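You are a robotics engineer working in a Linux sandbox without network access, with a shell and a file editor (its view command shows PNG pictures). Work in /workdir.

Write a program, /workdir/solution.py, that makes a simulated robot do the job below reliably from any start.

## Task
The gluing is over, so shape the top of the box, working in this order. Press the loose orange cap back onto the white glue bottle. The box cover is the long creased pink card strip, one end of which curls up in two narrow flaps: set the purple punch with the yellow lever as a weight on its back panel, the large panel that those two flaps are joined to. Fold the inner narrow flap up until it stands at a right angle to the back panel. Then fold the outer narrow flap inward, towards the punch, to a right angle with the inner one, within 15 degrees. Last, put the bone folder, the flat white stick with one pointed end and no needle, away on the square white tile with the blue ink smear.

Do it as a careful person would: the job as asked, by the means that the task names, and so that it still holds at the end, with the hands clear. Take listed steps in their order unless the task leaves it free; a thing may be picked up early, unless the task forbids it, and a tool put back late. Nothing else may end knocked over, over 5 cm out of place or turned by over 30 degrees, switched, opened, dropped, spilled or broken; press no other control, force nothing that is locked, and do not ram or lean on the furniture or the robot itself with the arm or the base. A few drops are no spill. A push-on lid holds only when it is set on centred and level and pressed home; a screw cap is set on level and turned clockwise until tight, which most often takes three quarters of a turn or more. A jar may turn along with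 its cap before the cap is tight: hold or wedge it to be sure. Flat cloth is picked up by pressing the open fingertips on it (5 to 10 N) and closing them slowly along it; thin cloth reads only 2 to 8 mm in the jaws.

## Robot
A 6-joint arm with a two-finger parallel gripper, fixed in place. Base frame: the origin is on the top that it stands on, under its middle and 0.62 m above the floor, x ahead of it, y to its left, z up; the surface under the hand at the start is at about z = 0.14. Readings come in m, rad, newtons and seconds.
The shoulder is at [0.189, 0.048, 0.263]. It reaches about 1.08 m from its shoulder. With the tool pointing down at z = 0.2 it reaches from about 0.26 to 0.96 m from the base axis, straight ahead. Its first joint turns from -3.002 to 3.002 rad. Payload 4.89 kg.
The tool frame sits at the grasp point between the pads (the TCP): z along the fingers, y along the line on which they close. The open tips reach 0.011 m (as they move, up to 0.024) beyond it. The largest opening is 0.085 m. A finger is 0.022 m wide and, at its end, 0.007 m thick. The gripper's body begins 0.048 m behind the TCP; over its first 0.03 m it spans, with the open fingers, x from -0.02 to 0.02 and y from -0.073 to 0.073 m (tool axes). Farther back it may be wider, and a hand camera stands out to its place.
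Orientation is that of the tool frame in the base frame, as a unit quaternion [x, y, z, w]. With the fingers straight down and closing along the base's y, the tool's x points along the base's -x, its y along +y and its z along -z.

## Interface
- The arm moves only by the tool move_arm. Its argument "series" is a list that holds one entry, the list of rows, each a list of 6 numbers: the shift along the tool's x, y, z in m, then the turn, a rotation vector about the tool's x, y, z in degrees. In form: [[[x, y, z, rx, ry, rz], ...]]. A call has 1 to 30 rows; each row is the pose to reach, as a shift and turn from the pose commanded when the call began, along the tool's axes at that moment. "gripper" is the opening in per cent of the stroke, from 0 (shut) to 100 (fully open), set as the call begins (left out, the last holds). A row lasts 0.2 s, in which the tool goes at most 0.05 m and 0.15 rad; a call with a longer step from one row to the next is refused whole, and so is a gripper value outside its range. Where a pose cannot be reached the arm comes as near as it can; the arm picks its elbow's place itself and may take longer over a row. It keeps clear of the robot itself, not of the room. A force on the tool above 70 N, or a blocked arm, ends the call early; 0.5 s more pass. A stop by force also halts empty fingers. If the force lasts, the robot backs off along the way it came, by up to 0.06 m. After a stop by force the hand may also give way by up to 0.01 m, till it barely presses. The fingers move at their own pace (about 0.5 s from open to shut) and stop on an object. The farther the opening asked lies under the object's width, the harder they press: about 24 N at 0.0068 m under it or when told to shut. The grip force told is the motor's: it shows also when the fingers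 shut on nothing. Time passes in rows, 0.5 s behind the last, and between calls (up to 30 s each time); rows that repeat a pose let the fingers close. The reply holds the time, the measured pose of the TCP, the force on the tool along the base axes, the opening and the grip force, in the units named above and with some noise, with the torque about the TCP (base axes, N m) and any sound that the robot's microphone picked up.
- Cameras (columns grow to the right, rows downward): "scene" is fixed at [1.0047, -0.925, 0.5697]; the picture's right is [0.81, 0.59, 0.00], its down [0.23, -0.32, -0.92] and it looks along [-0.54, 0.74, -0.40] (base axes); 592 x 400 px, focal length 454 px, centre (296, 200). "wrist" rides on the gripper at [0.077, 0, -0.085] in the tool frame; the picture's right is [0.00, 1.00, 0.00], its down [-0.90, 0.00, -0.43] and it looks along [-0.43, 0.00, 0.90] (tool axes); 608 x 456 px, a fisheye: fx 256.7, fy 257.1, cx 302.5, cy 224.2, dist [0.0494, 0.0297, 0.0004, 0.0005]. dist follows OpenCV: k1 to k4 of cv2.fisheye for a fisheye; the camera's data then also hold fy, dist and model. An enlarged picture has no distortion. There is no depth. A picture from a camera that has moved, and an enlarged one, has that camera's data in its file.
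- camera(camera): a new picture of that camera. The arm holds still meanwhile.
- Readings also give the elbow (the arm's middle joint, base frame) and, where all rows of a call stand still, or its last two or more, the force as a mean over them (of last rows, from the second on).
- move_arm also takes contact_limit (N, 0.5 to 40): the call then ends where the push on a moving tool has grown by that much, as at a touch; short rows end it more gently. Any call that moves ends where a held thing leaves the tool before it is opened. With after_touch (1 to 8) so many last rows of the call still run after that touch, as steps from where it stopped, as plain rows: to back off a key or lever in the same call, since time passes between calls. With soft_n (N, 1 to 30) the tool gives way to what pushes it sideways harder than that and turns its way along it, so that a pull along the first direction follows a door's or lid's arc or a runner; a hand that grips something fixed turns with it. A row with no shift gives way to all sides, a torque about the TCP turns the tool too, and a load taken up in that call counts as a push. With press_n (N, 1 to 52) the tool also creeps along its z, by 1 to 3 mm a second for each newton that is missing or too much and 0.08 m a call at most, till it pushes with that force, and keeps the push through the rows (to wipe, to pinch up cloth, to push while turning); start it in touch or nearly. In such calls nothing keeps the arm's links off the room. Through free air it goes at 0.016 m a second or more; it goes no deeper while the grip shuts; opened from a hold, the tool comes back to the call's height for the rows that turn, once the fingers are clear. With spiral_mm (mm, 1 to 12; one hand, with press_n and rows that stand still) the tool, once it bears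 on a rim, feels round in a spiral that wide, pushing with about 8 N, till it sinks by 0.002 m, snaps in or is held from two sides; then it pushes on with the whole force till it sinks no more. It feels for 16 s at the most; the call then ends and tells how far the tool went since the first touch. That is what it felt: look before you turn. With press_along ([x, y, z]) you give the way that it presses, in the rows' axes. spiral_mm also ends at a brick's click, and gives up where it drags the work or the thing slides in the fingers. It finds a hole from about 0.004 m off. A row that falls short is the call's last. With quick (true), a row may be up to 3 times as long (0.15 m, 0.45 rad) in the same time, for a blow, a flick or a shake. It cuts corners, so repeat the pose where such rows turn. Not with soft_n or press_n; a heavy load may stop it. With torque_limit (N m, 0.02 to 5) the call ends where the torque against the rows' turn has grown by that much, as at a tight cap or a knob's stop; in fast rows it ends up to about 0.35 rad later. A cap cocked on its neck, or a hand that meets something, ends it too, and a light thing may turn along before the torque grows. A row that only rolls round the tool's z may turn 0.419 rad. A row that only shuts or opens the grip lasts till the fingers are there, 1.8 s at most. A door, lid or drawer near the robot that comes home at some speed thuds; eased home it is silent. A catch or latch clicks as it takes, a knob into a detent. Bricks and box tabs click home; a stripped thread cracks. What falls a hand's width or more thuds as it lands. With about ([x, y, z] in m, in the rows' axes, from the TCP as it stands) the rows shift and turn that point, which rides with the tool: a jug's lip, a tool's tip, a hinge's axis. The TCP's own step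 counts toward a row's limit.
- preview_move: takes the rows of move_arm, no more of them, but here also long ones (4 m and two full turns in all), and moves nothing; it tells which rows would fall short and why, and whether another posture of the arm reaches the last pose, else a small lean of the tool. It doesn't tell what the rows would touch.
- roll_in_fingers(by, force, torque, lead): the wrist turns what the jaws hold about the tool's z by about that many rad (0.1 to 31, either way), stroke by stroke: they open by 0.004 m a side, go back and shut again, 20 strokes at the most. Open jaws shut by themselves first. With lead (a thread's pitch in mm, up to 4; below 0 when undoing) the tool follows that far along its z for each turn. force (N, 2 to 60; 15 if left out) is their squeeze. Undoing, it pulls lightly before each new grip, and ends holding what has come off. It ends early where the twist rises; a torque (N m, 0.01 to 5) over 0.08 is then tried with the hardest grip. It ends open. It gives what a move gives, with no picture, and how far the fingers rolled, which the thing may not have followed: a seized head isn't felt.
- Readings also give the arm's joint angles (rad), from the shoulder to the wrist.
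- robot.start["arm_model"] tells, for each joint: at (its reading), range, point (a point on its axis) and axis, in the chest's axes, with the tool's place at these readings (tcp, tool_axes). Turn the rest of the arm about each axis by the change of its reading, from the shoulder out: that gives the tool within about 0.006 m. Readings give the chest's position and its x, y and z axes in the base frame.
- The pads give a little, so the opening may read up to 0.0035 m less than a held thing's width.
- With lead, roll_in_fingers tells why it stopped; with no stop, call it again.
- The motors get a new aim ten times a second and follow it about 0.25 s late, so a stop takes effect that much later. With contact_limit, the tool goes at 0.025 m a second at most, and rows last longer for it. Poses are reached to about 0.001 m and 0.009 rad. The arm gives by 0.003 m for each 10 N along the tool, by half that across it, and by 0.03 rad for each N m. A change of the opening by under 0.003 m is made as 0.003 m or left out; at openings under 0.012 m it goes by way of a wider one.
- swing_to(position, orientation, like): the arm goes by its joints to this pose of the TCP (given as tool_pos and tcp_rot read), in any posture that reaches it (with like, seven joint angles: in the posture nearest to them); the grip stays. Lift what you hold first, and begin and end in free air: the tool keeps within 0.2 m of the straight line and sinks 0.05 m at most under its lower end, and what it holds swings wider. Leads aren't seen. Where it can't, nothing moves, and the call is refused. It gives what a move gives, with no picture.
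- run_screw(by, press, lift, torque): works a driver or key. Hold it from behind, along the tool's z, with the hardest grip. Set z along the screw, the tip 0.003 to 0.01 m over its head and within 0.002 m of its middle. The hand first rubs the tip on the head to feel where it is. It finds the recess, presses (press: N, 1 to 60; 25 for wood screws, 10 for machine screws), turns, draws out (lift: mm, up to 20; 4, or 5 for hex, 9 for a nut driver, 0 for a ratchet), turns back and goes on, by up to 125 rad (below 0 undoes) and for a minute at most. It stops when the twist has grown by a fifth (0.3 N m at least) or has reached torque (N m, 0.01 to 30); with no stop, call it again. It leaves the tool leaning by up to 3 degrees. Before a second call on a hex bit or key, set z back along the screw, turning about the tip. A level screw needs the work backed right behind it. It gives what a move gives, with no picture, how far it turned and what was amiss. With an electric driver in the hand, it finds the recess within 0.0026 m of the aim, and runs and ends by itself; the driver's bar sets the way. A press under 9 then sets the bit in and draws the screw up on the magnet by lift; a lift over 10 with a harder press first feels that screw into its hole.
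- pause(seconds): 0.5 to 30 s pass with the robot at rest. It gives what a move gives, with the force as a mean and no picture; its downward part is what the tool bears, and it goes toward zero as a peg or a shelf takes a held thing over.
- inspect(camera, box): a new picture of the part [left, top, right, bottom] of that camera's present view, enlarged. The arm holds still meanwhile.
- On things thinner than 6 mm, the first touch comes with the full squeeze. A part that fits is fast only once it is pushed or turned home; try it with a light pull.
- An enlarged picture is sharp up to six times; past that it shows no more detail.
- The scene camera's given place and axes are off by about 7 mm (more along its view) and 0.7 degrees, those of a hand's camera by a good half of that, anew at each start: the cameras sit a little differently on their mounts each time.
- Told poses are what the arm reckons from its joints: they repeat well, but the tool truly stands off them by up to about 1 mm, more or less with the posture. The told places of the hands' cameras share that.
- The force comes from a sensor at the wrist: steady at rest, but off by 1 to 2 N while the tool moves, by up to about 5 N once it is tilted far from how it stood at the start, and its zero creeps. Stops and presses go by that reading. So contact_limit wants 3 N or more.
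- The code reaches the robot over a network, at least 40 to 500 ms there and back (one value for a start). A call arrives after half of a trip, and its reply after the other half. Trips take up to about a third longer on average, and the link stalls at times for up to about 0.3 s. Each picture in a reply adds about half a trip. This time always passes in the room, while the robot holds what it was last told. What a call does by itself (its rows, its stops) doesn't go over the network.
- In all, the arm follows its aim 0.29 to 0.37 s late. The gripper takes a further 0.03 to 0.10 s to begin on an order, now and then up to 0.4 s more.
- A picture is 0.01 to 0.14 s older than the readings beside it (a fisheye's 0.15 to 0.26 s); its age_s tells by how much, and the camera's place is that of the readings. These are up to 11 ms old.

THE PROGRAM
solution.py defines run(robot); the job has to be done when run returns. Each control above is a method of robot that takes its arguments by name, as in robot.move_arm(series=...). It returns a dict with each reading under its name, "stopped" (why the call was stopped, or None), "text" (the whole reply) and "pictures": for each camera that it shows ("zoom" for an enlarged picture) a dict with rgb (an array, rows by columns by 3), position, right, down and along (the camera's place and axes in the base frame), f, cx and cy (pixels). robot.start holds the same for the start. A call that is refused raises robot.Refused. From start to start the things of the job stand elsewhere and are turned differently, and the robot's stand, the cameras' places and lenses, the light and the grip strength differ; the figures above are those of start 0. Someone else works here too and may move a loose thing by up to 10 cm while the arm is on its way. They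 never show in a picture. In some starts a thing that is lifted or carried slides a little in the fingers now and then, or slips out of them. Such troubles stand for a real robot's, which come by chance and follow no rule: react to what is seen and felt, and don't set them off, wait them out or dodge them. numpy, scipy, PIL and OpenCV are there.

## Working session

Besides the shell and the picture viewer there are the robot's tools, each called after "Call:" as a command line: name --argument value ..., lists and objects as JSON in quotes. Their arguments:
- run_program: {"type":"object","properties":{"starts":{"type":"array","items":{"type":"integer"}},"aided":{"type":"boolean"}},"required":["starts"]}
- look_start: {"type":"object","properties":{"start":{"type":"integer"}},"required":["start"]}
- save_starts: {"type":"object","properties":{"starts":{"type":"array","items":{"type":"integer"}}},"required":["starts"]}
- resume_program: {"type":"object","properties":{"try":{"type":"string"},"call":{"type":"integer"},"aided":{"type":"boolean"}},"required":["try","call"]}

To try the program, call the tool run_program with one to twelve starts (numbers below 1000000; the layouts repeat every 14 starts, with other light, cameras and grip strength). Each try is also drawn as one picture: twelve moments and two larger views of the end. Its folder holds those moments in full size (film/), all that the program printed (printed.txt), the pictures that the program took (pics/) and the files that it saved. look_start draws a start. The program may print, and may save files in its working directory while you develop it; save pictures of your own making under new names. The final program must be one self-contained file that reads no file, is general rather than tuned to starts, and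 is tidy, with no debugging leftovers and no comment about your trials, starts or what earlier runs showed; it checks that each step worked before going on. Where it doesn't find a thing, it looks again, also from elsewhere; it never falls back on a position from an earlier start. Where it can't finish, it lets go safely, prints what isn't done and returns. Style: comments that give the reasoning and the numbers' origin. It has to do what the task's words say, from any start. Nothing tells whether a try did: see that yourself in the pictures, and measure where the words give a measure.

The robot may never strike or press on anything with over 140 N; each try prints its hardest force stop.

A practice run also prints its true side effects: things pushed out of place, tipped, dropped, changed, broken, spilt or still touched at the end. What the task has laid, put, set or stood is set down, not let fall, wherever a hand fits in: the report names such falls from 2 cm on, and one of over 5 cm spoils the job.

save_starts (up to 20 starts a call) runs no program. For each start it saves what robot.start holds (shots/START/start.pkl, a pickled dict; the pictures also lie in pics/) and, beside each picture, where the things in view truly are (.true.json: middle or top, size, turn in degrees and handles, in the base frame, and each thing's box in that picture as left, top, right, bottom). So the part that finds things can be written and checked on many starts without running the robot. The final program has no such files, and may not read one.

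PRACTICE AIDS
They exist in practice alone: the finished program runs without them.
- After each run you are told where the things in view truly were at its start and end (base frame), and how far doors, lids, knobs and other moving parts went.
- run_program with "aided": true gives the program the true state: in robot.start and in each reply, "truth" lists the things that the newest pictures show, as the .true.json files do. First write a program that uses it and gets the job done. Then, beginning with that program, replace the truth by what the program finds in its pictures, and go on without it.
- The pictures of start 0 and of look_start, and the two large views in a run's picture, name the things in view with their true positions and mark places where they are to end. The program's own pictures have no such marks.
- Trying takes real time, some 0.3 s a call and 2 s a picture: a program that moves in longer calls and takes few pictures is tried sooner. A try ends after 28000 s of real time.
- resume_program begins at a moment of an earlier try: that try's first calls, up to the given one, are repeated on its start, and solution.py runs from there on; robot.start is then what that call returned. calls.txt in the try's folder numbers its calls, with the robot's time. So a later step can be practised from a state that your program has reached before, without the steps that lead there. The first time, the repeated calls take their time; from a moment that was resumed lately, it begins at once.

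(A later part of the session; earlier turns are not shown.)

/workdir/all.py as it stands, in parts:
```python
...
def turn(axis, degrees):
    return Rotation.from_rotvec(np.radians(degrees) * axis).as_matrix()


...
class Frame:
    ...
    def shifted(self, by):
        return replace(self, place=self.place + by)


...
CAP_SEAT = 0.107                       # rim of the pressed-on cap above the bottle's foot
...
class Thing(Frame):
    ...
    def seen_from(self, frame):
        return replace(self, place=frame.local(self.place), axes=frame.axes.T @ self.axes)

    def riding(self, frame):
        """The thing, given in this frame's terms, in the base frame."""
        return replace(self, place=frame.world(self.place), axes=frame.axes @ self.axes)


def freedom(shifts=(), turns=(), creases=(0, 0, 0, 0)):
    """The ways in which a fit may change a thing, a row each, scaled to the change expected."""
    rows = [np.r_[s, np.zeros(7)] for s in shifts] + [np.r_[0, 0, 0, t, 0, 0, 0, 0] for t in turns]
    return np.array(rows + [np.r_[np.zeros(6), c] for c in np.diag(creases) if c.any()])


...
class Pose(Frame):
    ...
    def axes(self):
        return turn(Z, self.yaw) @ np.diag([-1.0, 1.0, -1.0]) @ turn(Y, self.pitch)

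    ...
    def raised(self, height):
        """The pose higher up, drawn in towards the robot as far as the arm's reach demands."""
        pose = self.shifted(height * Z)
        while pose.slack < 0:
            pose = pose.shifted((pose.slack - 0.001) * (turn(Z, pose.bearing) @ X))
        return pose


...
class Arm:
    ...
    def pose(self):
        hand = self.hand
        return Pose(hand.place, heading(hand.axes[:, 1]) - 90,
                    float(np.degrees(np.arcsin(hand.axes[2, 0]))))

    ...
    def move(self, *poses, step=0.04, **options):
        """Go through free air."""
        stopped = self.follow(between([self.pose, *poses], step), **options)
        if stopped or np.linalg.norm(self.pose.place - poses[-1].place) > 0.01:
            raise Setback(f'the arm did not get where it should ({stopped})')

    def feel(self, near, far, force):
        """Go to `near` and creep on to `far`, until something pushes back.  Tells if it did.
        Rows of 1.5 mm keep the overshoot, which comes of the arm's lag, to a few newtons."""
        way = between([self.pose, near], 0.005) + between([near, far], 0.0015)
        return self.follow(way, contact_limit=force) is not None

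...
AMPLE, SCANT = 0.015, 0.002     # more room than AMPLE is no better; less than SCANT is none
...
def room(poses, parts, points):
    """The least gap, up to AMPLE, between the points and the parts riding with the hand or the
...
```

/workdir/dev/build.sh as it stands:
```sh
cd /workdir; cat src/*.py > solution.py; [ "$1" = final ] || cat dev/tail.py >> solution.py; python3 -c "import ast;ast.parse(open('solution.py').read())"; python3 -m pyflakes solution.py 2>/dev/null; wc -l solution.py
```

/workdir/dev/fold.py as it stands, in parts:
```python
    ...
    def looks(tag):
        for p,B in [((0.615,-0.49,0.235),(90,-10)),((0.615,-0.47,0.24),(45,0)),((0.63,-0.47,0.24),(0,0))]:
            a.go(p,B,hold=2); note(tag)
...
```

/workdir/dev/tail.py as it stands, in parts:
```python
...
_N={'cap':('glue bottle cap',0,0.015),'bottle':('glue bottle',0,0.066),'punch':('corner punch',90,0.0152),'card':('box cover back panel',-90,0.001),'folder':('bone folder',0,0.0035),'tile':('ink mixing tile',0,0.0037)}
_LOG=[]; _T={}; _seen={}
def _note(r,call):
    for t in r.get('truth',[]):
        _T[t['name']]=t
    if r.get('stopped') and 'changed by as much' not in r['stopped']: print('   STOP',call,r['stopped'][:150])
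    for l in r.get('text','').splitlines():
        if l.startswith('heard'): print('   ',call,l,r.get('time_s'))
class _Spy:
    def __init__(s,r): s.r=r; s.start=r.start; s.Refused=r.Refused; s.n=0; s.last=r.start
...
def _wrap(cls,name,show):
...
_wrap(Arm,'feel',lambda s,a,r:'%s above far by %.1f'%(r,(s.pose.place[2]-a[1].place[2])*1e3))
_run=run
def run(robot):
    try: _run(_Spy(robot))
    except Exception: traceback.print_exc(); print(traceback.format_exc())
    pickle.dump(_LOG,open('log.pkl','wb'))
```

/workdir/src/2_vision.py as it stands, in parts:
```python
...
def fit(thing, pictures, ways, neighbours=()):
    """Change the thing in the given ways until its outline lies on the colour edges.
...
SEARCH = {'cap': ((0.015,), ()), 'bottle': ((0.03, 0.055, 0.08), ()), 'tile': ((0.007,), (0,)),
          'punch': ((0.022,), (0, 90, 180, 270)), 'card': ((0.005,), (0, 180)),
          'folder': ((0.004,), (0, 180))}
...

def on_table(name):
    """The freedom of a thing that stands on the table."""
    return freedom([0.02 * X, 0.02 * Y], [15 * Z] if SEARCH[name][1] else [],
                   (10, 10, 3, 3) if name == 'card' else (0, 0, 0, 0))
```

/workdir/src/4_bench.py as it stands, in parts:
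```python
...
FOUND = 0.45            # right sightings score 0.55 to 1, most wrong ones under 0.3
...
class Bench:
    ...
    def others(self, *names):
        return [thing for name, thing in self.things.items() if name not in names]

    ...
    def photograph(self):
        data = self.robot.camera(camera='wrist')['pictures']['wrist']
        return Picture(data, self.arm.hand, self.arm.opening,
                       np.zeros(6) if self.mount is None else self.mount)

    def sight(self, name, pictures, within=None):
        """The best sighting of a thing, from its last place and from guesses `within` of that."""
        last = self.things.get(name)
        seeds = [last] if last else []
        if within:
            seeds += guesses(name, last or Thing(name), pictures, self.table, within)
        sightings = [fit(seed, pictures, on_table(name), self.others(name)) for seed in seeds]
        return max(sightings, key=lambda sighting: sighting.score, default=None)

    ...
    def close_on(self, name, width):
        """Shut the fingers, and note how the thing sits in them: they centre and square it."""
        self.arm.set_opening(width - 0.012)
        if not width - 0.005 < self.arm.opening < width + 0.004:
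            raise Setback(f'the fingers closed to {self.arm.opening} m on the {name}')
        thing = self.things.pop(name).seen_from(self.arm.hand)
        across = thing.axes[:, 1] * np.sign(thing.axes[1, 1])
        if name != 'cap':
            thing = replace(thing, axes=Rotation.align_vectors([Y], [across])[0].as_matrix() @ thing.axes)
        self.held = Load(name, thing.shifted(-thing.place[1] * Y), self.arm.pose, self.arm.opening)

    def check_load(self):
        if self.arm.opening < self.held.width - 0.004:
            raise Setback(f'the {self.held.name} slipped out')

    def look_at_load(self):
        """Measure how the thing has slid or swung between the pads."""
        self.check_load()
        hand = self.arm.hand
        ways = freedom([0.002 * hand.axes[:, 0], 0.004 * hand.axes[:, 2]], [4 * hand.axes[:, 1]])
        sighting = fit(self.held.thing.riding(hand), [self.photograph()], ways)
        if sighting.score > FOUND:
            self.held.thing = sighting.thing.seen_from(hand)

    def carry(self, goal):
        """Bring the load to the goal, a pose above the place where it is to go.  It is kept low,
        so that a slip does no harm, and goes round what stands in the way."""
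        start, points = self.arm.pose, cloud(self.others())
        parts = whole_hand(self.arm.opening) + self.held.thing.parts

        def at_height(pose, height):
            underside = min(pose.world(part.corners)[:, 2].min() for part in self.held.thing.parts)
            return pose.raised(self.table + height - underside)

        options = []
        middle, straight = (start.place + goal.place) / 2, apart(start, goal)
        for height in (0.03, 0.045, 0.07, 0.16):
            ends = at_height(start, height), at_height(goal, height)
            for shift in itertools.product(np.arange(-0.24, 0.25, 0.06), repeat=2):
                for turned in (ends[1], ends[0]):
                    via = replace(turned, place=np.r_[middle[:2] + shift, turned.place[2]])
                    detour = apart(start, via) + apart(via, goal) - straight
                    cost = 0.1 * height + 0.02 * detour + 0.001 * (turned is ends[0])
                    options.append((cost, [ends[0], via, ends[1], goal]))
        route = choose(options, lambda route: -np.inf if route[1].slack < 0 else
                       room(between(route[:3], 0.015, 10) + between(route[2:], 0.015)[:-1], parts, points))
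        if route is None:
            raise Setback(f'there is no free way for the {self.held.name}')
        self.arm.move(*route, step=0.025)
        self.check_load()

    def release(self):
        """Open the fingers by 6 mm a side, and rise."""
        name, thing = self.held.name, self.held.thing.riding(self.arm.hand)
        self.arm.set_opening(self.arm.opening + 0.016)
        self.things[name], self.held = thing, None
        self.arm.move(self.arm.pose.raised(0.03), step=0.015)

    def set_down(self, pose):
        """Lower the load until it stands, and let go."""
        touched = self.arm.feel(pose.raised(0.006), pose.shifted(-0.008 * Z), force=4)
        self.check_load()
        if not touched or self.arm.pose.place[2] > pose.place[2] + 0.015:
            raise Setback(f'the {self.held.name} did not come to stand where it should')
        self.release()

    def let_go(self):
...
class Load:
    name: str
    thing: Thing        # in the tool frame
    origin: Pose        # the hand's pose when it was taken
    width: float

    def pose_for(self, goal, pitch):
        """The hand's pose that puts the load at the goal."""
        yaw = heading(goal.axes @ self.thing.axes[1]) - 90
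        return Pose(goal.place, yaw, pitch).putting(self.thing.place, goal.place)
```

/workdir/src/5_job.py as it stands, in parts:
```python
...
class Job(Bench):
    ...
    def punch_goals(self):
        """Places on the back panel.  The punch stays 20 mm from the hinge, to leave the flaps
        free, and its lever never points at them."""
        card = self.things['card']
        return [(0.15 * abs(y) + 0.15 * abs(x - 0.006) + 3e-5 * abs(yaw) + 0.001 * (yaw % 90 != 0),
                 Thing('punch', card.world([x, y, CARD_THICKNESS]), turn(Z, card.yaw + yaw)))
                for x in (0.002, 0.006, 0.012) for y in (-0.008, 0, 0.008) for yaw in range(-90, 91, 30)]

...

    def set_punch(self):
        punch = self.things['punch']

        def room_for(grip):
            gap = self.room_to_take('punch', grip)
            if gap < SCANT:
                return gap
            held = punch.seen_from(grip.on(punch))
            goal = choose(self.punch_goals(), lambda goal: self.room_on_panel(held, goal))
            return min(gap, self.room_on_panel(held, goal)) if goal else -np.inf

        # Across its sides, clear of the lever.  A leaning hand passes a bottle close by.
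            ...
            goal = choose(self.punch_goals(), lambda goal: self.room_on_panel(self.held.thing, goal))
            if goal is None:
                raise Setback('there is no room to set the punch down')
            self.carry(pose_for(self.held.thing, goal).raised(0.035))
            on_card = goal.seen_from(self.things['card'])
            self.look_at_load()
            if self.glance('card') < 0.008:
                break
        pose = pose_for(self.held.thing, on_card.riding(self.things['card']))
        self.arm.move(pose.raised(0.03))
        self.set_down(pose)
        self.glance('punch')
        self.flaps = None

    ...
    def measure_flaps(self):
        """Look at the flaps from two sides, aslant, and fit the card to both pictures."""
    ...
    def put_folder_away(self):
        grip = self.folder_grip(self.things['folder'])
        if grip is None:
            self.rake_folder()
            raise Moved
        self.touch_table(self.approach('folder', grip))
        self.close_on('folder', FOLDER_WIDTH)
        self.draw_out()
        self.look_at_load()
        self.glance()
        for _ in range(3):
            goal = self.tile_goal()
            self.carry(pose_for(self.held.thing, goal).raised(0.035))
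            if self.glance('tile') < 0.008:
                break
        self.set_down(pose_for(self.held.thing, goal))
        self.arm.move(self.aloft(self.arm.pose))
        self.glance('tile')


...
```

View /workdir/dev/a.png

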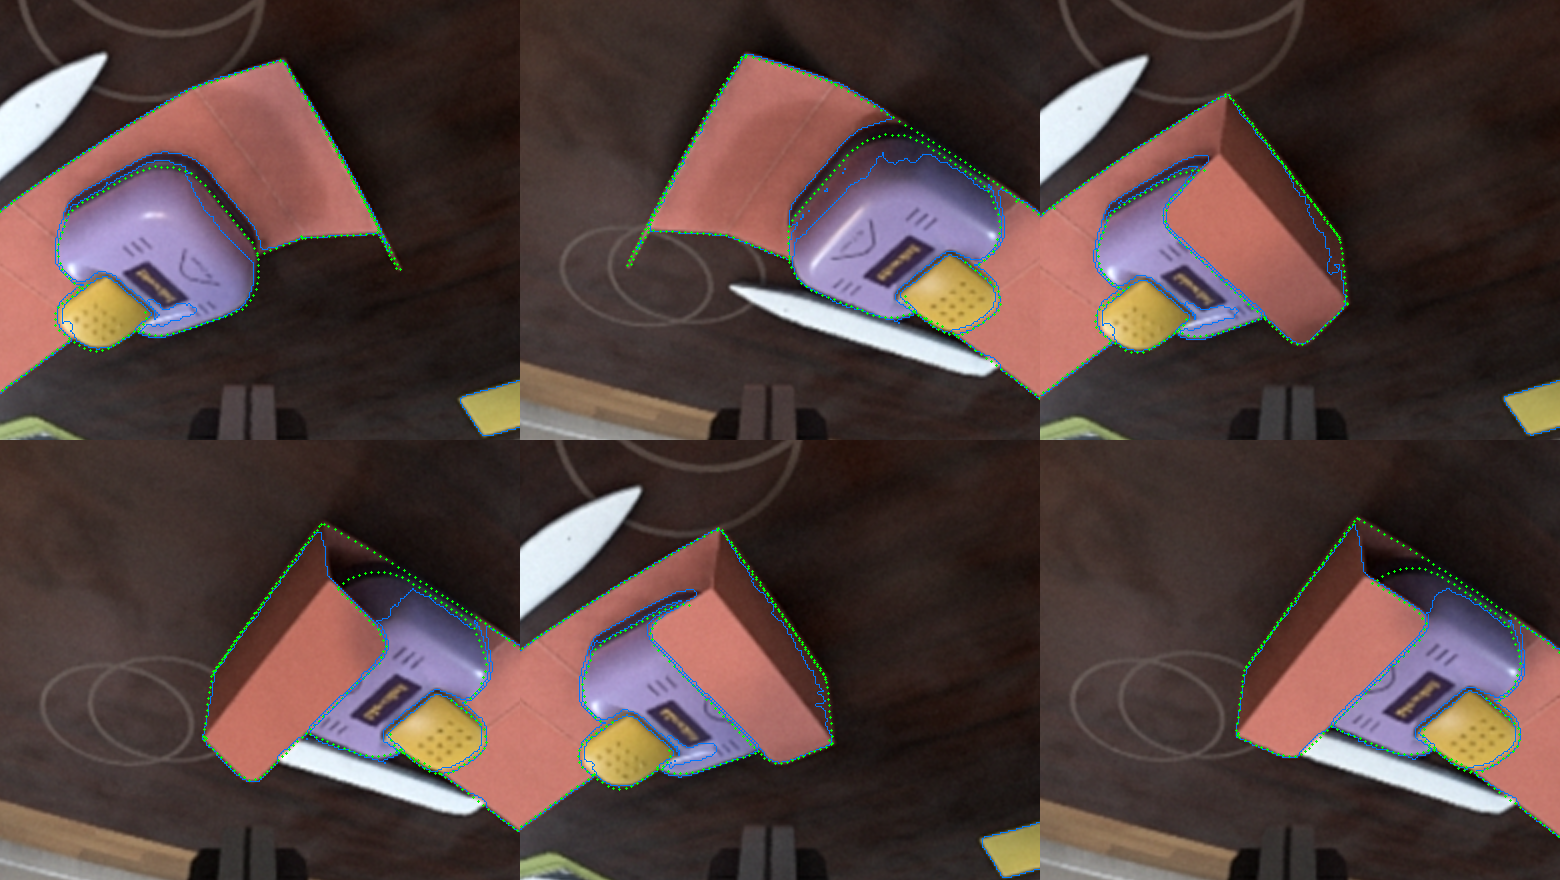

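```bash
cd /workdir; cat > dev/ed.py <<'E'
def edit(f,*pairs):
    f='/workdir/'+f; s=open(f).read()
    for a,b in zip(pairs[::2],pairs[1::2]):
        assert s.count(a)==1,(s.count(a),a)
        s=s.replace(a,b)
    open(f,'w').write(s)
def cut(f,a,b,new):
    f='/workdir/'+f; s=open(f).read(); i=s.index(a); j=s.index(b,i) if b else len(s)
    open(f,'w').write(s[:i]+new+s[j:])
E
python3 - <<'E'
exec(open('/workdir/dev/ed.py').read())
edit('src/2_vision.py','''def on_table(name):''','''def on_table(name, creases=(0, 0, 0, 0)):''',
'''[15 * Z] if SEARCH[name][1] else [],
                   (10, 10, 3, 3) if name == 'card' else (0, 0, 0, 0))''','''[15 * Z] if SEARCH[name][1] else [], creases)''')
edit('src/4_bench.py',
"        sightings = [fit(seed, pictures, on_table(name), self.others(name)) for seed in seeds]",
"""        # One picture alone cannot tell a bent crease from a shift.
        ways = on_table(name, (10, 5, 3, 3) if name == 'card' and len(pictures) > 1 else (0, 0, 0, 0))
        sightings = [fit(seed, pictures, ways, self.others(name)) for seed in seeds]""",
"        self.held = Load(name, thing.shifted(-thing.place[1] * Y), self.arm.pose, self.arm.opening)\n",
"""        thing = thing.shifted(-thing.place[1] * Y)
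        self.held = Load(name, thing, self.arm.pose, self.arm.opening, thing)
        self.held.looks = self.fit_load().thing
""",
"""            ends = at_height(start, height), at_height(goal, height)
""","""            ends = at_height(start, height), at_height(goal, height)
            if room(ends, parts, points) < SCANT:
                continue
""",
"""    def release(self):
        \"\"\"Open the fingers by 6 mm a side, and rise.\"\"\"
        name, thing = self.held.name, self.held.thing.riding(self.arm.hand)
""","""    def release(self, level):
        \"\"\"Leave the load standing at this level: open the fingers by 6 mm a side, and rise.\"\"\"
        name, thing = self.held.name, self.held.thing.riding(self.arm.hand)
        thing = Thing(name, np.r_[thing.place[:2], level], turn(Z, thing.yaw))
""",
"def set_down(self, pose):","def set_down(self, goal):",
"        touched = self.arm.feel(pose.raised(0.006), pose.shifted(-0.008 * Z), force=4)\n","        pose = pose_for(self.held.thing, goal)\n        touched = self.arm.feel(pose.raised(0.006), pose.shifted(-0.008 * Z), force=4)\n",
"where it should')\n        self.release()","where it should')\n        self.release(goal.place[2])",
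"force=4)\n            self.release()","force=4)\n            self.release(self.table)",
)
cut('src/4_bench.py',"    def look_at_load","    def carry",'''    def fit_load(self):
        hand = self.arm.hand
        ways = freedom([0.002 * hand.axes[:, 0], 0.004 * hand.axes[:, 2]], [4 * hand.axes[:, 1]])
        sighting = fit(self.held.looks.riding(hand), [self.photograph()], ways)
        return replace(sighting, thing=sighting.thing.seen_from(hand))

    def look_at_load(self):
        """Measure how the thing has slid or swung between the pads since it was last seen there."""
        self.check_load()
        sighting = self.fit_load()
        if sighting.score > FOUND:
            self.held.thing = self.held.thing.seen_from(self.held.looks).riding(sighting.thing)
            self.held.looks = sighting.thing

''')
cut('src/4_bench.py',"    width: float\n",None,"    width: float\n    looks: Thing        # as a fit has it, which errs a little so close to the lens\n\n\n")
edit('src/5_job.py',
"        self.release()\n","        self.release(self.things['bottle'].place[2] + CAP_SEAT)\n",
"(0.15 * abs(y) + 0.15 * abs(x - 0.006)","(0.8 * abs(y) + 0.5 * abs(x - 0.006)",
"    def set_punch(self):\n","    def set_punch(self):\n        if self.flaps is None:\n            self.measure_flaps()\n",
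"""        pose = pose_for(self.held.thing, on_card.riding(self.things['card']))
        self.arm.move(pose.raised(0.03))
        self.set_down(pose)
""","""        goal = on_card.riding(self.things['card'])
        self.arm.move(pose_for(self.held.thing, goal).raised(0.03))
        self.set_down(goal)
""",
"self.set_down(pose_for(self.held.thing, goal))","self.set_down(goal)")
edit('dev/tail.py',"    for t in r.get('truth',[]):\n","""    for t in r.get('truth',[]):
        o=_T.get(t['name']); held=_J and _J[0].held and _N[_J[0].held.name][0]
        if o and t['name'] in [v[0] for v in _N.values()] and t['name']!=held:
            d=np.array(t.get('centre',t.get('top')))-o.get('centre',o.get('top'))
            if np.abs(d).max()>0.012: print('   TRUTH',call,r.get('time_s'),t['name'],'now',t.get('centre',t.get('top')),'by',np.round(d,3),'tilt',t.get('tilt'))
""","_LOG=[];","_J=[]; _LOG=[];","_run=run\n","_wrap(Job,'__init__',lambda s,a,r:_J.append(s))\n_run=run\n",
"    pickle.dump(_LOG","    open('out.txt','w').write(''.join(_OUT)); _print(_OUT[-1])\n    pickle.dump(_LOG",
"_N={","_OUT=[]; _print=print\ndef print(*a): _OUT.append(' '.join(map(str,a))+'\\n')\n_N={")
E
sh dev/build.sh
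```

```text
1428 solution.py
```

Call:
run_program --starts '[1,2,3,4,9,10]' --aided true

```text
start 1: the program ran to its end; ended at 376 s after 180 calls; force stops 0; side effects: none; picture: runs/009_start1/film.png
truly, at the start (base frame, m): glue bottle middle [0.83, -0.22, 0.206], turned -159.0 degrees; corner punch middle [0.68, -0.315, 0.155], turned -28.0 degrees; box cover back panel top [0.7, -0.47, 0.141], turned 90.0 degrees; box top flap middle [0.638, -0.47, 0.147], turned to 21.9 degrees (shut 90.0, open 0.0); flowered closing flap middle [0.619, -0.47, 0.166], turned to 57.0 degrees (shut 90.0, open 0.0); bone folder middle [0.894, -0.586, 0.143], turned 148.0 degrees; ink mixing tile middle [0.599, -0.051, 0.144], turned -86.0 degrees; cork piercing mat middle [0.46, -0.335, 0.143], turned 2.0 degrees; corner punch lever middle [0.693, -0.291, 0.174], turned to -0.0 degrees (shut 0.0, open 30.0); gift card blank middle [0.529, -0.2, 0.14], turned 1.0 degrees; gift card blank middle [0.461, -0.196, 0.14], turned -3.0 degrees; gift card blank middle [0.597, -0.196, 0.14], turned 4.0 degrees; gift card blank middle [0.393, -0.2, 0.14], turned 2.0 degrees; box cover middle [0.7, -0.47, 0.14], turned 90.0 degrees; box bottom flap middle [0.763, -0.47, 0.142], turned to 5.4 degrees (shut 90.0, open 0.0); greeting card front middle [0.419, -0.065, 0.161], turned to 32.0 degrees (shut 0.0, open 180.0)
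truly, at the end (base frame, m): glue bottle middle [0.831, -0.221, 0.206], turned -158.0 degrees; corner punch middle [0.687, -0.484, 0.156], turned -89.0 degrees; box cover back panel top [0.679, -0.484, 0.141], turned 91.0 degrees; box top flap middle [0.632, -0.485, 0.158], turned to 89.8 degrees (shut 90.0, open 0.0); flowered closing flap middle [0.645, -0.485, 0.176], turned to 85.8 degrees (shut 90.0, open 0.0); bone folder middle [0.599, -0.05, 0.15], turned 34.0 degrees; ink mixing tile middle [0.599, -0.051, 0.144], turned -86.0 degrees; ink blending tool middle [0.54, 0.055, 0.172], turned 0.0 degrees; plywood coaster blank middle [0.615, 0.055, 0.142], turned -4.0 degrees; gift card blank middle [0.597, -0.196, 0.14], turned 4.0 degrees; rubber stamp middle [0.465, 0.055, 0.167], turned -6.0 degrees; greeting card front middle [0.419, -0.065, 0.161], turned to 32.0 degrees (shut 0.0, open 180.0); gift card blank middle [0.529, -0.2, 0.14], turned 1.0 degrees; folded greeting card middle [0.425, -0.065, 0.14], turned 3.0 degrees; wet wipe pack middle [0.772, -0.102, 0.15]; word sticker middle [0.799, 0.024, 0.177], turned -19.0 degrees
truly, parts that move: box top flap turns from 90 (shut) to 0 (open) degrees: 21.9 at the start, 21.9 to 89.8 on the way, 89.8 at the end; flowered closing flap turns from 90 (shut) to 0 (open) degrees: 57 at the start, 57 to 85.8 on the way, 85.8 at the end; corner punch lever turns from 0 (shut) to 30 (open) degrees: -0 at the start, -0 to -0 on the way, -0 at the end; box bottom flap turns from 90 (shut) to 0 (open) degrees: 5.4 at the start, 0 to 5.4 on the way, 0 at the end; greeting card front turns from 0 (shut) to 180 (open) degrees: 32 at the start, 32 to 32 on the way, 32 at the end; spray button slides from 0 (shut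) to 6 (open) mm: -0 at the start, -0 to -0 on the way, -0 at the end; box front flap turns from 90 (shut) to 0 (open) degrees: 12 at the start, 5.4 to 12 on the way, 5.4 at the end
All steps are done.

start 2: the program ran to its end; ended at 288 s after 115 calls; force stops 0; side effects: none; picture: runs/009_start2/film.png
truly, at the start (base frame, m): glue bottle middle [0.738, -0.22, 0.206], turned -10.0 degrees; corner punch middle [0.631, -0.233, 0.155], turned -153.0 degrees; box cover back panel top [0.65, -0.47, 0.141], turned 90.0 degrees; box top flap middle [0.588, -0.47, 0.147], turned to 21.9 degrees (shut 90.0, open 0.0); flowered closing flap middle [0.569, -0.47, 0.166], turned to 57.0 degrees (shut 90.0, open 0.0); bone folder middle [0.553, -0.523, 0.143], turned 88.0 degrees; ink mixing tile middle [0.484, -0.094, 0.144], turned -13.0 degrees; corner punch lever middle [0.643, -0.257, 0.174], turned to -0.0 degrees (shut 0.0, open 30.0); gift card blank middle [0.547, -0.196, 0.14], turned 4.0 degrees; gift card blank middle [0.479, -0.2, 0.14], turned 1.0 degrees; cork piercing mat middle [0.41, -0.335, 0.143], turned 2.0 degrees; gift card blank middle [0.411, -0.196, 0.14], turned -3.0 degrees; box cover middle [0.65, -0.47, 0.14], turned 90.0 degrees; gift card blank middle [0.343, -0.2, 0.14], turned 2.0 degrees; wet wipe pack middle [0.722, -0.102, 0.15]; glue bottle cap middle [0.8, -0.35, 0.155], turned 0.0 degrees
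truly, at the end (base frame, m): glue bottle middle [0.741, -0.221, 0.206], turned -10.0 degrees; corner punch middle [0.655, -0.477, 0.156], turned -90.0 degrees; box cover back panel top [0.651, -0.469, 0.141], turned 90.0 degrees; box top flap middle [0.608, -0.469, 0.157], turned to 102.6 degrees (shut 90.0, open 0.0); flowered closing flap middle [0.624, -0.469, 0.179], turned to 57.0 degrees (shut 90.0, open 0.0); bone folder middle [0.553, -0.523, 0.143], turned 88.0 degrees; ink mixing tile middle [0.484, -0.094, 0.144], turned -13.0 degrees; glue bottle cap middle [0.741, -0.221, 0.262], turned 0.0 degrees; corner punch lever middle [0.682, -0.477, 0.175], turned to -0.0 degrees (shut 0.0, open 30.0); box cover middle [0.651, -0.469, 0.14], turned 90.0 degrees; box bottom flap middle [0.714, -0.47, 0.142], turned to 4.7 degrees (shut 90.0, open 0.0); gift card blank middle [0.547, -0.196, 0.14], turned 4.0 degrees; box front flap middle [0.776, -0.47, 0.156], turned to 11.9 degrees (shut 90.0, open 0.0); cork piercing mat middle [0.41, -0.335, 0.143], turned 2.0 degrees; gift card blank middle [0.479, -0.2, 0.14], turned 1.0 degrees; gift card blank middle [0.411, -0.196, 0.14], turned -3.0 degrees
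truly, parts that move: box top flap turns from 90 (shut) to 0 (open) degrees: 21.9 at the start, 21.7 to 102.6 on the way, 102.6 at the end; flowered closing flap turns from 90 (shut) to 0 (open) degrees: 57 at the start, 57 to 57 on the way, 57 at the end; corner punch lever turns from 0 (shut) to 30 (open) degrees: -0 at the start, -0 to -0 on the way, -0 at the end; spray button slides from 0 (shut) to 6 (open) mm: -0 at the start, -0 to -0 on the way, -0 at the end; box front flap turns from 90 (shut) to 0 (open) degrees: 12 at the start, 11.9 to 12 on the way, 11.9 at the end; box bottom flap turns from 90 (shut) to 0 (open) degrees: 5.4 at the start, 4.7 to 5.4 on the way, 4.7 at the end
Not done: fold the inner flap up; fold the outer flap inward; put the bone folder on the tile

start 3: the program ran to its end; ended at 240 s after 115 calls; force stops 0; side effects: none; picture: runs/009_start3/film.png
truly, at the start (base frame, m): glue bottle middle [0.726, -0.328, 0.206], turned -48.0 degrees; corner punch middle [0.676, -0.228, 0.155], turned 45.0 degrees; box cover back panel top [0.65, -0.47, 0.141], turned 90.0 degrees; box top flap middle [0.588, -0.47, 0.147], turned to 21.9 degrees (shut 90.0, open 0.0); flowered closing flap middle [0.569, -0.47, 0.166], turned to 57.0 degrees (shut 90.0, open 0.0); bone folder middle [0.784, -0.608, 0.143], turned -60.0 degrees; ink mixing tile middle [0.534, -0.083, 0.144], turned 12.0 degrees; corner punch lever middle [0.657, -0.209, 0.174], turned to -0.0 degrees (shut 0.0, open 30.0); gift card blank middle [0.547, -0.196, 0.14], turned 4.0 degrees; spray bottle cap middle [0.822, -0.094, 0.246], turned 150.0 degrees; spray button middle [0.822, -0.094, 0.248], slid to -0.0 (shut 0.0, open 0.006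); gift card blank middle [0.479, -0.2, 0.14], turned 1.0 degrees; wet wipe pack middle [0.722, -0.102, 0.15]; gift card blank middle [0.411, -0.196, 0.14], turned -3.0 degrees; small spray bottle middle [0.822, -0.094, 0.191], turned 150.0 degrees; word sticker middle [0.749, 0.024, 0.177], turned -19.0 degrees
truly, at the end (base frame, m): glue bottle middle [0.728, -0.328, 0.206], turned -48.0 degrees; corner punch middle [0.657, -0.476, 0.156], turned -90.0 degrees; box cover back panel top [0.653, -0.47, 0.141], turned 90.0 degrees; box top flap middle [0.607, -0.47, 0.158], turned to 88.1 degrees (shut 90.0, open 0.0); flowered closing flap middle [0.618, -0.47, 0.177], turned to 84.5 degrees (shut 90.0, open 0.0); bone folder middle [0.534, -0.083, 0.15], turned -62.0 degrees; ink mixing tile middle [0.534, -0.083, 0.144], turned 12.0 degrees; gift card blank middle [0.547, -0.196, 0.14], turned 4.0 degrees; ink blending tool middle [0.49, 0.055, 0.172], turned 0.0 degrees; gift card blank middle [0.479, -0.2, 0.14], turned 1.0 degrees; plywood coaster blank middle [0.565, 0.055, 0.142], turned -4.0 degrees; greeting card front middle [0.369, -0.065, 0.161], turned to 32.0 degrees (shut 0.0, open 180.0); folded greeting card middle [0.375, -0.065, 0.14], turned 3.0 degrees; gift card blank middle [0.411, -0.196, 0.14], turned -3.0 degrees; rubber stamp middle [0.415, 0.055, 0.167], turned -6.0 degrees; wet wipe pack middle [0.722, -0.102, 0.15]
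truly, parts that move: box top flap turns from 90 (shut) to 0 (open) degrees: 21.9 at the start, 21.9 to 88.1 on the way, 88.1 at the end; flowered closing flap turns from 90 (shut) to 0 (open) degrees: 57 at the start, 57 to 84.5 on the way, 84.5 at the end; corner punch lever turns from 0 (shut) to 30 (open) degrees: -0 at the start, -0 to -0 on the way, -0 at the end; spray button slides from 0 (shut) to 6 (open) mm: -0 at the start, -0 to -0 on the way, -0 at the end; box front flap turns from 90 (shut) to 0 (open) degrees: 12 at the start, 11.9 to 12 on the way, 11.9 at the end; box bottom flap turns from 90 (shut) to 0 (open) degrees: 5.4 at the start, 5.2 to 5.4 on the way, 5.2 at the end; greeting card front turns from 0 (shut) to 180 (open) degrees: 32 at the start, 32 to 32 on the way, 32 at the end
All steps are done.

start 4: the program ran to its end; ended at 255 s after 115 calls; force stops 0; side effects: none; picture: runs/009_start4/film.png
truly, at the start (base frame, m): glue bottle middle [0.685, -0.231, 0.206], turned -59.0 degrees; corner punch middle [0.679, -0.332, 0.155], turned 127.0 degrees; box cover back panel top [0.65, -0.47, 0.141], turned 90.0 degrees; box top flap middle [0.588, -0.47, 0.147], turned to 21.9 degrees (shut 90.0, open 0.0); flowered closing flap middle [0.569, -0.47, 0.166], turned to 57.0 degrees (shut 90.0, open 0.0); bone folder middle [0.549, -0.467, 0.143], turned -120.0 degrees; ink mixing tile middle [0.562, -0.1, 0.144], turned 76.0 degrees; greeting card front middle [0.369, -0.065, 0.161], turned to 32.0 degrees (shut 0.0, open 180.0); folded greeting card middle [0.375, -0.065, 0.14], turned 3.0 degrees; gift card blank middle [0.411, -0.196, 0.14], turned -3.0 degrees; gift card blank middle [0.479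, -0.2, 0.14], turned 1.0 degrees; gift card blank middle [0.547, -0.196, 0.14], turned 4.0 degrees; gift card blank middle [0.343, -0.2, 0.14], turned 2.0 degrees; ink blending tool middle [0.49, 0.055, 0.172], turned 0.0 degrees; rubber stamp middle [0.415, 0.055, 0.167], turned -6.0 degrees; rubber stamp middle [0.345, 0.055, 0.167], turned 4.0 degrees
truly, at the end (base frame, m): glue bottle middle [0.687, -0.231, 0.206], turned -60.0 degrees; corner punch middle [0.662, -0.47, 0.156], turned -90.0 degrees; box cover back panel top [0.656, -0.47, 0.141], turned 90.0 degrees; box top flap middle [0.61, -0.47, 0.158], turned to 90.2 degrees (shut 90.0, open 0.0); flowered closing flap middle [0.623, -0.47, 0.177], turned to 84.2 degrees (shut 90.0, open 0.0); bone folder middle [0.563, -0.1, 0.151], turned -59.0 degrees; ink mixing tile middle [0.562, -0.1, 0.144], turned 76.0 degrees; glue bottle cap middle [0.687, -0.231, 0.262], turned 0.0 degrees; gift card blank middle [0.547, -0.196, 0.14], turned 4.0 degrees; ink blending tool middle [0.49, 0.055, 0.172], turned 0.0 degrees; gift card blank middle [0.479, -0.2, 0.14], turned 1.0 degrees; plywood coaster blank middle [0.565, 0.055, 0.142], turned -4.0 degrees; wet wipe pack middle [0.722, -0.102, 0.15]; greeting card front middle [0.369, -0.065, 0.161], turned to 32.0 degrees (shut 0.0, open 180.0); folded greeting card middle [0.375, -0.065, 0.14], turned 3.0 degrees; gift card blank middle [0.411, -0.196, 0.14], turned -3.0 degrees
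truly, parts that move: box top flap turns from 90 (shut) to 0 (open) degrees: 21.9 at the start, 21.9 to 90.2 on the way, 90.2 at the end; flowered closing flap turns from 90 (shut) to 0 (open) degrees: 57 at the start, 57 to 84.2 on the way, 84.2 at the end; greeting card front turns from 0 (shut) to 180 (open) degrees: 32 at the start, 32 to 32 on the way, 32 at the end; corner punch lever turns from 0 (shut) to 30 (open) degrees: -0 at the start, -0 to -0 on the way, -0 at the end; spray button slides from 0 (shut) to 6 (open) mm: -0 at the start, -0 to -0 on the way, -0 at the end; box front flap turns from 90 (shut) to 0 (open) degrees: 12 at the start, 11.8 to 12 on the way, 11.8 at the end; box bottom flap turns from 90 (shut) to 0 (open) degrees: 5.4 at the start, 5.1 to 5.4 on the way, 5.1 at the end
All steps are done.

start 9: the program ran to its end; ended at 182 s after 66 calls; force stops 0; side effects: none; picture: runs/009_start9/film.png
truly, at the start (base frame, m): glue bottle middle [0.661, -0.379, 0.206], turned 134.0 degrees; corner punch middle [0.693, -0.302, 0.155], turned -99.0 degrees; box cover back panel top [0.7, -0.47, 0.141], turned 90.0 degrees; box top flap middle [0.638, -0.47, 0.147], turned to 21.9 degrees (shut 90.0, open 0.0); flowered closing flap middle [0.619, -0.47, 0.166], turned to 57.0 degrees (shut 90.0, open 0.0); bone folder middle [0.646, -0.607, 0.143], turned -38.0 degrees; ink mixing tile middle [0.537, -0.054, 0.144], turned -86.0 degrees; cork piercing mat middle [0.46, -0.335, 0.143], turned 2.0 degrees; gift card blank middle [0.393, -0.2, 0.14], turned 2.0 degrees; gift card blank middle [0.461, -0.196, 0.14], turned -3.0 degrees; gift card blank middle [0.529, -0.2, 0.14], turned 1.0 degrees
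truly, at the end (base frame, m): glue bottle middle [0.661, -0.379, 0.206], turned 134.0 degrees; corner punch middle [0.693, -0.302, 0.155], turned -99.0 degrees; box cover back panel top [0.7, -0.47, 0.141], turned 90.0 degrees; box top flap middle [0.638, -0.47, 0.147], turned to 21.9 degrees (shut 90.0, open 0.0); flowered closing flap middle [0.619, -0.47, 0.166], turned to 57.0 degrees (shut 90.0, open 0.0); bone folder middle [0.646, -0.607, 0.143], turned -38.0 degrees; ink mixing tile middle [0.537, -0.054, 0.144], turned -86.0 degrees; glue bottle cap middle [0.85, -0.35, 0.155], turned 0.0 degrees; corner punch lever middle [0.72, -0.306, 0.174], turned to -0.0 degrees (shut 0.0, open 30.0); box front flap middle [0.825, -0.47, 0.157], turned to 12.0 degrees (shut 90.0, open 0.0); box bottom flap middle [0.763, -0.47, 0.142], turned to 5.4 degrees (shut 90.0, open 0.0); box cover middle [0.7, -0.47, 0.14], turned 90.0 degrees; spray bottle cap middle [0.872, -0.094, 0.246], turned 150.0 degrees; spray button middle [0.872, -0.094, 0.248], slid to -0.0 (shut 0.0, open 0.006); paper scrap middle [0.838, -0.141, 0.141], its own corners [[0.832, -0.15, 0.143], [0.846, -0.148, 0.141], [0.844, -0.132, 0.142], [0.83, -0.134, 0.141]], 100% lying open; small spray bottle middle [0.872, -0.094, 0.191], turned 150.0 degrees
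truly, parts that move: box top flap turns from 90 (shut) to 0 (open) degrees: 21.9 at the start, 21.9 to 21.9 on the way, 21.9 at the end; flowered closing flap turns from 90 (shut) to 0 (open) degrees: 57 at the start, 57 to 57 on the way, 57 at the end; corner punch lever turns from 0 (shut) to 30 (open) degrees: -0 at the start, -0 to -0 on the way, -0 at the end; greeting card front turns from 0 (shut) to 180 (open) degrees: 32 at the start, 32 to 32 on the way, 32 at the end; spray button slides from 0 (shut) to 6 (open) mm: -0 at the start, -0 to -0 on the way, -0 at the end; box bottom flap turns from 90 (shut) to 0 (open) degrees: 5.4 at the start, 5.4 to 5.4 on the way, 5.4 at the end; box front flap turns from 90 (shut) to 0 (open) degrees: 12 at the start, 12 to 12 on the way, 12 at the end
Not done: press the cap onto the glue bottle; set the punch on the back panel; fold the inner flap up; fold the outer flap inward; put the bone folder on the tile

start 10: the program ran to its end; ended at 522 s after 206 calls; force stops 0; side effects: box cover was pushed out of place; picture: runs/009_start10/film.png
truly, at the start (base frame, m): glue bottle middle [0.765, -0.254, 0.206], turned -4.0 degrees; corner punch middle [0.663, -0.249, 0.155], turned 180.0 degrees; box cover back panel top [0.65, -0.47, 0.141], turned 90.0 degrees; box top flap middle [0.588, -0.47, 0.147], turned to 21.9 degrees (shut 90.0, open 0.0); flowered closing flap middle [0.569, -0.47, 0.166], turned to 57.0 degrees (shut 90.0, open 0.0); bone folder middle [0.842, -0.576, 0.143], turned 53.0 degrees; ink mixing tile middle [0.482, -0.094, 0.144], turned -179.0 degrees; cork piercing mat middle [0.41, -0.335, 0.143], turned 2.0 degrees; gift card blank middle [0.343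, -0.2, 0.14], turned 2.0 degrees; gift card blank middle [0.411, -0.196, 0.14], turned -3.0 degrees; gift card blank middle [0.479, -0.2, 0.14], turned 1.0 degrees
truly, at the end (base frame, m): glue bottle middle [0.767, -0.255, 0.206], turned -5.0 degrees; corner punch middle [0.659, -0.539, 0.156], turned -81.0 degrees; box cover back panel top [0.653, -0.54, 0.141], turned 98.0 degrees; box top flap middle [0.609, -0.546, 0.158], turned to 92.4 degrees (shut 90.0, open 0.0); flowered closing flap middle [0.622, -0.544, 0.176], turned to 86.8 degrees (shut 90.0, open 0.0); bone folder middle [0.842, -0.576, 0.143], turned 53.0 degrees; ink mixing tile middle [0.482, -0.094, 0.144], turned -179.0 degrees; glue bottle cap middle [0.767, -0.255, 0.262], turned 0.0 degrees; corner punch lever middle [0.685, -0.535, 0.175], turned to -0.0 degrees (shut 0.0, open 30.0); gift card blank middle [0.547, -0.196, 0.14], turned 4.0 degrees; box cover middle [0.653, -0.54, 0.14], turned 98.0 degrees; cork piercing mat middle [0.41, -0.335, 0.143], turned 2.0 degrees; gift card blank middle [0.479, -0.2, 0.14], turned 1.0 degrees; box bottom flap middle [0.716, -0.531, 0.14], turned to 0.0 degrees (shut 90.0, open 0.0); box front flap middle [0.778, -0.523, 0.149], turned to 10.8 degrees (shut 90.0, open 0.0); gift card blank middle [0.411, -0.196, 0.14], turned -3.0 degrees
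truly, parts that move: box top flap turns from 90 (shut) to 0 (open) degrees: 21.9 at the start, 19.9 to 92.4 on the way, 92.4 at the end; flowered closing flap turns from 90 (shut) to 0 (open) degrees: 57 at the start, 57 to 86.8 on the way, 86.8 at the end; corner punch lever turns from 0 (shut) to 30 (open) degrees: -0 at the start, -0 to -0 on the way, -0 at the end; spray button slides from 0 (shut) to 6 (open) mm: -0 at the start, -0 to -0 on the way, -0 at the end; box front flap turns from 90 (shut) to 0 (open) degrees: 12 at the start, 10.8 to 12 on the way, 10.8 at the end; box bottom flap turns from 90 (shut) to 0 (open) degrees: 5.4 at the start, 0 to 5.4 on the way, 0 at the end
Not done: put the bone folder on the tile
```

```bash
cd /workdir; echo ==1; grep -vE "glance .* moved 0.00|close_on|feel False" runs/009_start1/out.txt | cut -c1-190; echo ==2;  grep -E "measure|fold|survey" runs/009_start2/out.txt | cut -c1-190 | head -8; echo ==9; head -3 runs/009_start9/out.txt | cut -c1-220; echo ==10;  grep -vE "glance .* moved 0.00|close_on|feel False" runs/009_start10/out.txt | cut -c1-190 | head -50
```

```text
==1
  0 __init__ None 
 14 survey bottle(0.1 -0.4 0.0 y-0) punch(0.2 -0.4 0.2 y2) card(-0.3 -0.2 0.0 y-0 24.6/21.9 52.2/57.0) tile(-0.4 0.6 -0.3 y0) folder(-1.7 0.6 0.5 y1) cap(-0.2 -1.3 0.0 y0) table 0.1400 [13s]
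 24 look_at_load cap(-0.9 -0.0 -0.1 y-0)[ 0.7  0.  34.8] 
 26 carry [0.831, -0.2207, 0.3188] y-0 p-0 
 27 look_at_load cap(-0.4 0.4 -0.0 y0)[ 0.7  0.  34.8] 
 30 feel True above far by 8.6 
    32 heard: snap 71.6
 41 measure_flaps card(-0.3 0.1 0.0 y0 21.4/21.9 57.0/57.0) 
 52 look_at_load punch(0.3 -1.0 0.6 y0)[ 0.6 -0.  24.4] 
 53 glance () moved 0.0  
 54 carry [0.7053, -0.4704, 0.2015] y-180 p0 
 55 look_at_load punch(3.4 -0.4 3.7 y0 tilt 4/0)[ 6.  -0.  21.1] 
 58 feel True above far by 13.3 
 68 measure_flaps card(-0.1 -0.6 0.0 y0 21.5/21.9 56.7/57.0) 
 75 stroke [0.6236, -0.4713, 0.2312] y0 p-12 
 81 measure_flaps card(0.2 -0.5 0.0 y-0 86.7/88.3 57.2/57.0) 
 92 look_at_load punch(-3.1 -0.0 0.0 y-0)[ 7.5  0.  24.6] 
 93 glance () moved 0.0  
   TRUTH 94 196.5 box cover back panel now [0.679, -0.47, 0.141] by [-0.019  0.    -0.003] tilt None
    94 heard: thud 196.5
 94 carry [0.7208, -0.4702, 0.2008] y-0 p-0 
 95 look_at_load punch(1.2 -0.2 1.9 y-0 tilt 8/0)[ 5.7 -0.  23. ] 
 96 glance ('card',) moved None card(22.2 -0.5 0.0 y1 86.7/89.0 57.2/57.5) 
set the punch on the back panel: the card is not to be seen where it was
 98 carry [0.7011, -0.4721, 0.1912] y-0 p-0 [5s]
 99 feel True above far by 10.0 
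115 survey bottle(0.2 -0.2 0.0 y-0) card(-0.1 -0.4 0.0 y-0 86.6/88.9 58.2/57.5) tile(-0.4 0.3 -0.3 y0) folder(-0.6 -0.1 0.5 y0) punch(-1.1 -0.3 -0.8 y-0) table 0.1400 [8s]
117 stroke [0.648, -0.4777, 0.3305] y0 p-0 
Moved
122 measure_flaps card(0.2 -0.5 0.0 y-0 88.1/88.9 56.6/57.5) 
133 look_at_load punch(5.2 -0.2 -0.3 y0 tilt 1/1)[ 1.4 -0.  24.8] 
135 carry [0.691, -0.4771, 0.2008] y1 p-1 
136 look_at_load punch(2.5 -0.1 1.4 y0 tilt 0/1)[ 3.9 -0.  23.5] 
139 feel True above far by 9.5 
148 measure_flaps card(-0.7 -1.1 0.0 y0 87.9/88.9 57.6/57.5) 
154 stroke [0.6556, -0.4869, 0.2414] y2 p0 
160 measure_flaps card(-0.5 -1.3 0.0 y0 87.8/89.8 86.5/85.8) 
167 feel True above far by 5.9 
172 look_at_load folder(0.6 -0.5 0.2 y1)[15.9  0.  21.7] 
173 glance () moved 0.0  
174 carry [0.5969, -0.0511, 0.2056] y-146 p-33 
176 feel True above far by 7.7 
All steps are done.
==2
 14 survey bottle(1.0 0.8 0.0 y-0) punch(1.0 -0.3 0.2 y0) card(0.3 1.0 0.0 y0 26.1/21.9 72.8/57.0) tile(0.7 0.2 -0.3 y0) folder(1.3 2.1 0.5 y0) cap(0.6 -0.8 0.0 y0) table 0.1400 [10s]
 41 measure_flaps card(1.1 0.3 0.0 y0 19.9/21.9 59.1/57.0) 
 75 survey bottle(0.5 0.7 0.0 y-0) card(0.2 0.8 0.0 y-0 25.8/21.7 73.0/57.0) tile(0.8 0.1 -0.3 y0) folder(1.4 1.5 0.5 y0) punch(2.1 -0.6 -0.8 y1) table 0.1400 [8s]
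 87 measure_flaps card(1.4 -0.0 0.0 y-0 82.1/85.2 61.2/57.0) 
 99 measure_flaps card(-0.1 -0.1 0.0 y-0 101.5/102.6 59.4/57.0) 
fold the inner flap up: the inner flap is folded too far
113 survey bottle(0.5 0.7 0.0 y-0) card(0.1 0.1 0.0 y-0 100.8/102.6 62.2/57.0) tile(0.7 0.2 -0.3 y0) folder(1.3 2.1 0.5 y0) punch(1.1 -0.3 -0.8 y1) table 0.1400 [6s]
fold the inner flap up: the inner flap is folded too far
==9
  0 __init__ None 
 14 survey bottle(-0.8 -0.3 0.0 y0) punch(-0.2 -0.9 0.2 y0) card(-1.7 0.8 0.0 y-0 24.4/21.9 53.7/57.0) tile(-1.1 -1.6 -0.3 y-0) folder(-1.7 2.1 0.5 y0) cap(-2.2 -1.8 0.0 y0) table 0.1400 [12s]
 16 glance ('cap',) moved None cap(-2.2 -1.8 0.0 y0) 
==10
  0 __init__ None 
 14 survey bottle(-1.5 -0.8 0.0 y-0) punch(-1.2 -1.4 0.2 y-1) card(-1.3 -0.1 0.0 y-0 24.2/21.9 55.5/57.0) tile(-0.9 -2.0 -0.3 y-0) folder(-1.5 1.7 0.5 y0) cap(-2.1 -1.4 0.0 y0) table 0.1400 
 24 look_at_load cap(-2.3 -0.4 0.3 y-0)[ 0.3  0.  34.4] 
 26 carry [0.7645, -0.2541, 0.3181] y0 p-0 
 27 look_at_load cap(-1.6 -0.1 -0.3 y-0)[ 0.3  0.  34.4] 
 30 feel True above far by 7.9 
    31 heard: snap 64.0
 40 measure_flaps card(-1.2 -0.8 0.0 y0 21.6/21.9 58.5/57.0) 
 51 look_at_load punch(-0.1 -1.3 0.2 y1 tilt 1/0)[ 0.1 -0.  24.8] 
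 52 glance () moved 0.0  
   STOP 53 stopped in row 7: the held thing left the tool; the commanded pose is now the measured one
 53 carry [0.6616, -0.2935, 0.1896] y-54 p0 
set the punch on the back panel: the arm did not get where it should (stopped in row 7: the held thing left the tool; the commanded pose is now the measured one)
 67 survey bottle(-1.8 -0.7 0.0 y-0) card(-1.0 -0.1 0.0 y-0 23.3/21.9 55.7/57.0) tile(-1.1 -2.0 -0.3 y-0) folder(-1.5 0.8 0.5 y1) punch(-1.4 -1.5 0.2 y1) table 0.1400 [8s]
 77 look_at_load punch(0.2 -0.8 0.1 y-1)[ 1.   0.  24.8] 
 78 glance () moved 0.0  
   TRUTH 79 146.9 box cover back panel now [0.653, -0.54, 0.141] by [ 0.003 -0.07   0.   ] tilt None
   STOP 79 stopped in row 16: the held thing left the tool; the commanded pose is now the measured one
 79 carry [0.6557, -0.47, 0.2002] y0 p-0 
set the punch on the back panel: the arm did not get where it should (stopped in row 16: the held thing left the tool; the commanded pose is now the measured one)
 93 survey bottle(-1.8 -0.7 0.0 y-0) card(-1.7 0.7 0.0 y-1 21.0/19.9 55.9/57.0) tile(-1.1 -2.1 -0.3 y-0) folder(-0.9 2.2 0.5 y1) punch(-0.4 -0.1 0.2 y-0) table 0.1400 [8s]
103 look_at_load punch(-0.0 -0.6 -0.9 y-1 tilt 2/0)[-0.9 -0.  25.5] 
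104 glance () moved 0.0  
105 carry [0.6549, -0.5388, 0.2017] y7 p-2 
106 look_at_load punch(0.3 -0.6 -0.5 y-2 tilt 1/2)[-0.7  0.  25.5] 
109 feel True above far by 7.2 
112 glance ('punch',) moved None punch(-0.4 0.2 0.2 y-1) 
set the punch on the back panel: the punch is not to be seen where it was
126 survey bottle(-2.0 -0.7 0.0 y-0) card(-1.5 0.8 0.0 y-0 19.9/19.9 55.5/57.0) tile(-1.2 -1.9 -0.3 y-0) folder(-1.4 2.0 0.5 y1) punch(0.3 -0.5 -0.8 y1) table 0.1400 [7s]
132 stroke [0.5757, -0.552, 0.2308] y8 p-12 
138 measure_flaps card(-0.7 -0.7 0.0 y0 84.0/85.1 62.4/57.7) 
    143 heard: thud 285.6
144 stroke [0.5781, -0.5515, 0.2309] y8 p-12 
150 measure_flaps card(-1.3 -0.9 0.0 y0 90.7/91.3 63.0/57.7) 
156 stroke [0.6296, -0.5444, 0.2395] y7 p0 
162 measure_flaps card(-1.1 -1.0 0.0 y0 92.3/92.4 90.0/86.8) 
put the bone folder on the tile: the folder is out of reach
176 survey bottle(-2.1 -0.7 0.0 y-0) card(-0.3 -0.6 0.0 y0 91.0/92.4 90.7/86.8) tile(-1.1 -2.1 -0.3 y-0) folder(-1.4 1.7 0.5 y1) punch(-0.9 -1.5 -0.8 y1) table 0.1400 [6s]
put the bone folder on the tile: the folder is out of reach
190 survey bottle(-2.0 -0.7 0.0 y-0) card(-0.3 -0.5 0.0 y0 90.6/92.4 90.9/86.8) tile(-1.0 -1.8 -0.3 y-0) folder(-1.1 2.1 0.5 y1) punch(-0.9 -1.5 -0.8 y1) table 0.1400 [9s]
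put the bone folder on the tile: the folder is out of reach
204 survey bottle(-2.0 -0.7 0.0 y-0) card(-0.4 -0.6 0.0 y0 91.1/92.4 91.3/86.8) tile(-1.1 -2.0 -0.3 y-0) folder(-1.6 1.7 0.5 y1) punch(-0.8 -1.4 -0.8 y1) table 0.1400 [10s]
put the bone folder on the tile: the folder is out of reach
Not done: put the bone folder on the tile
```

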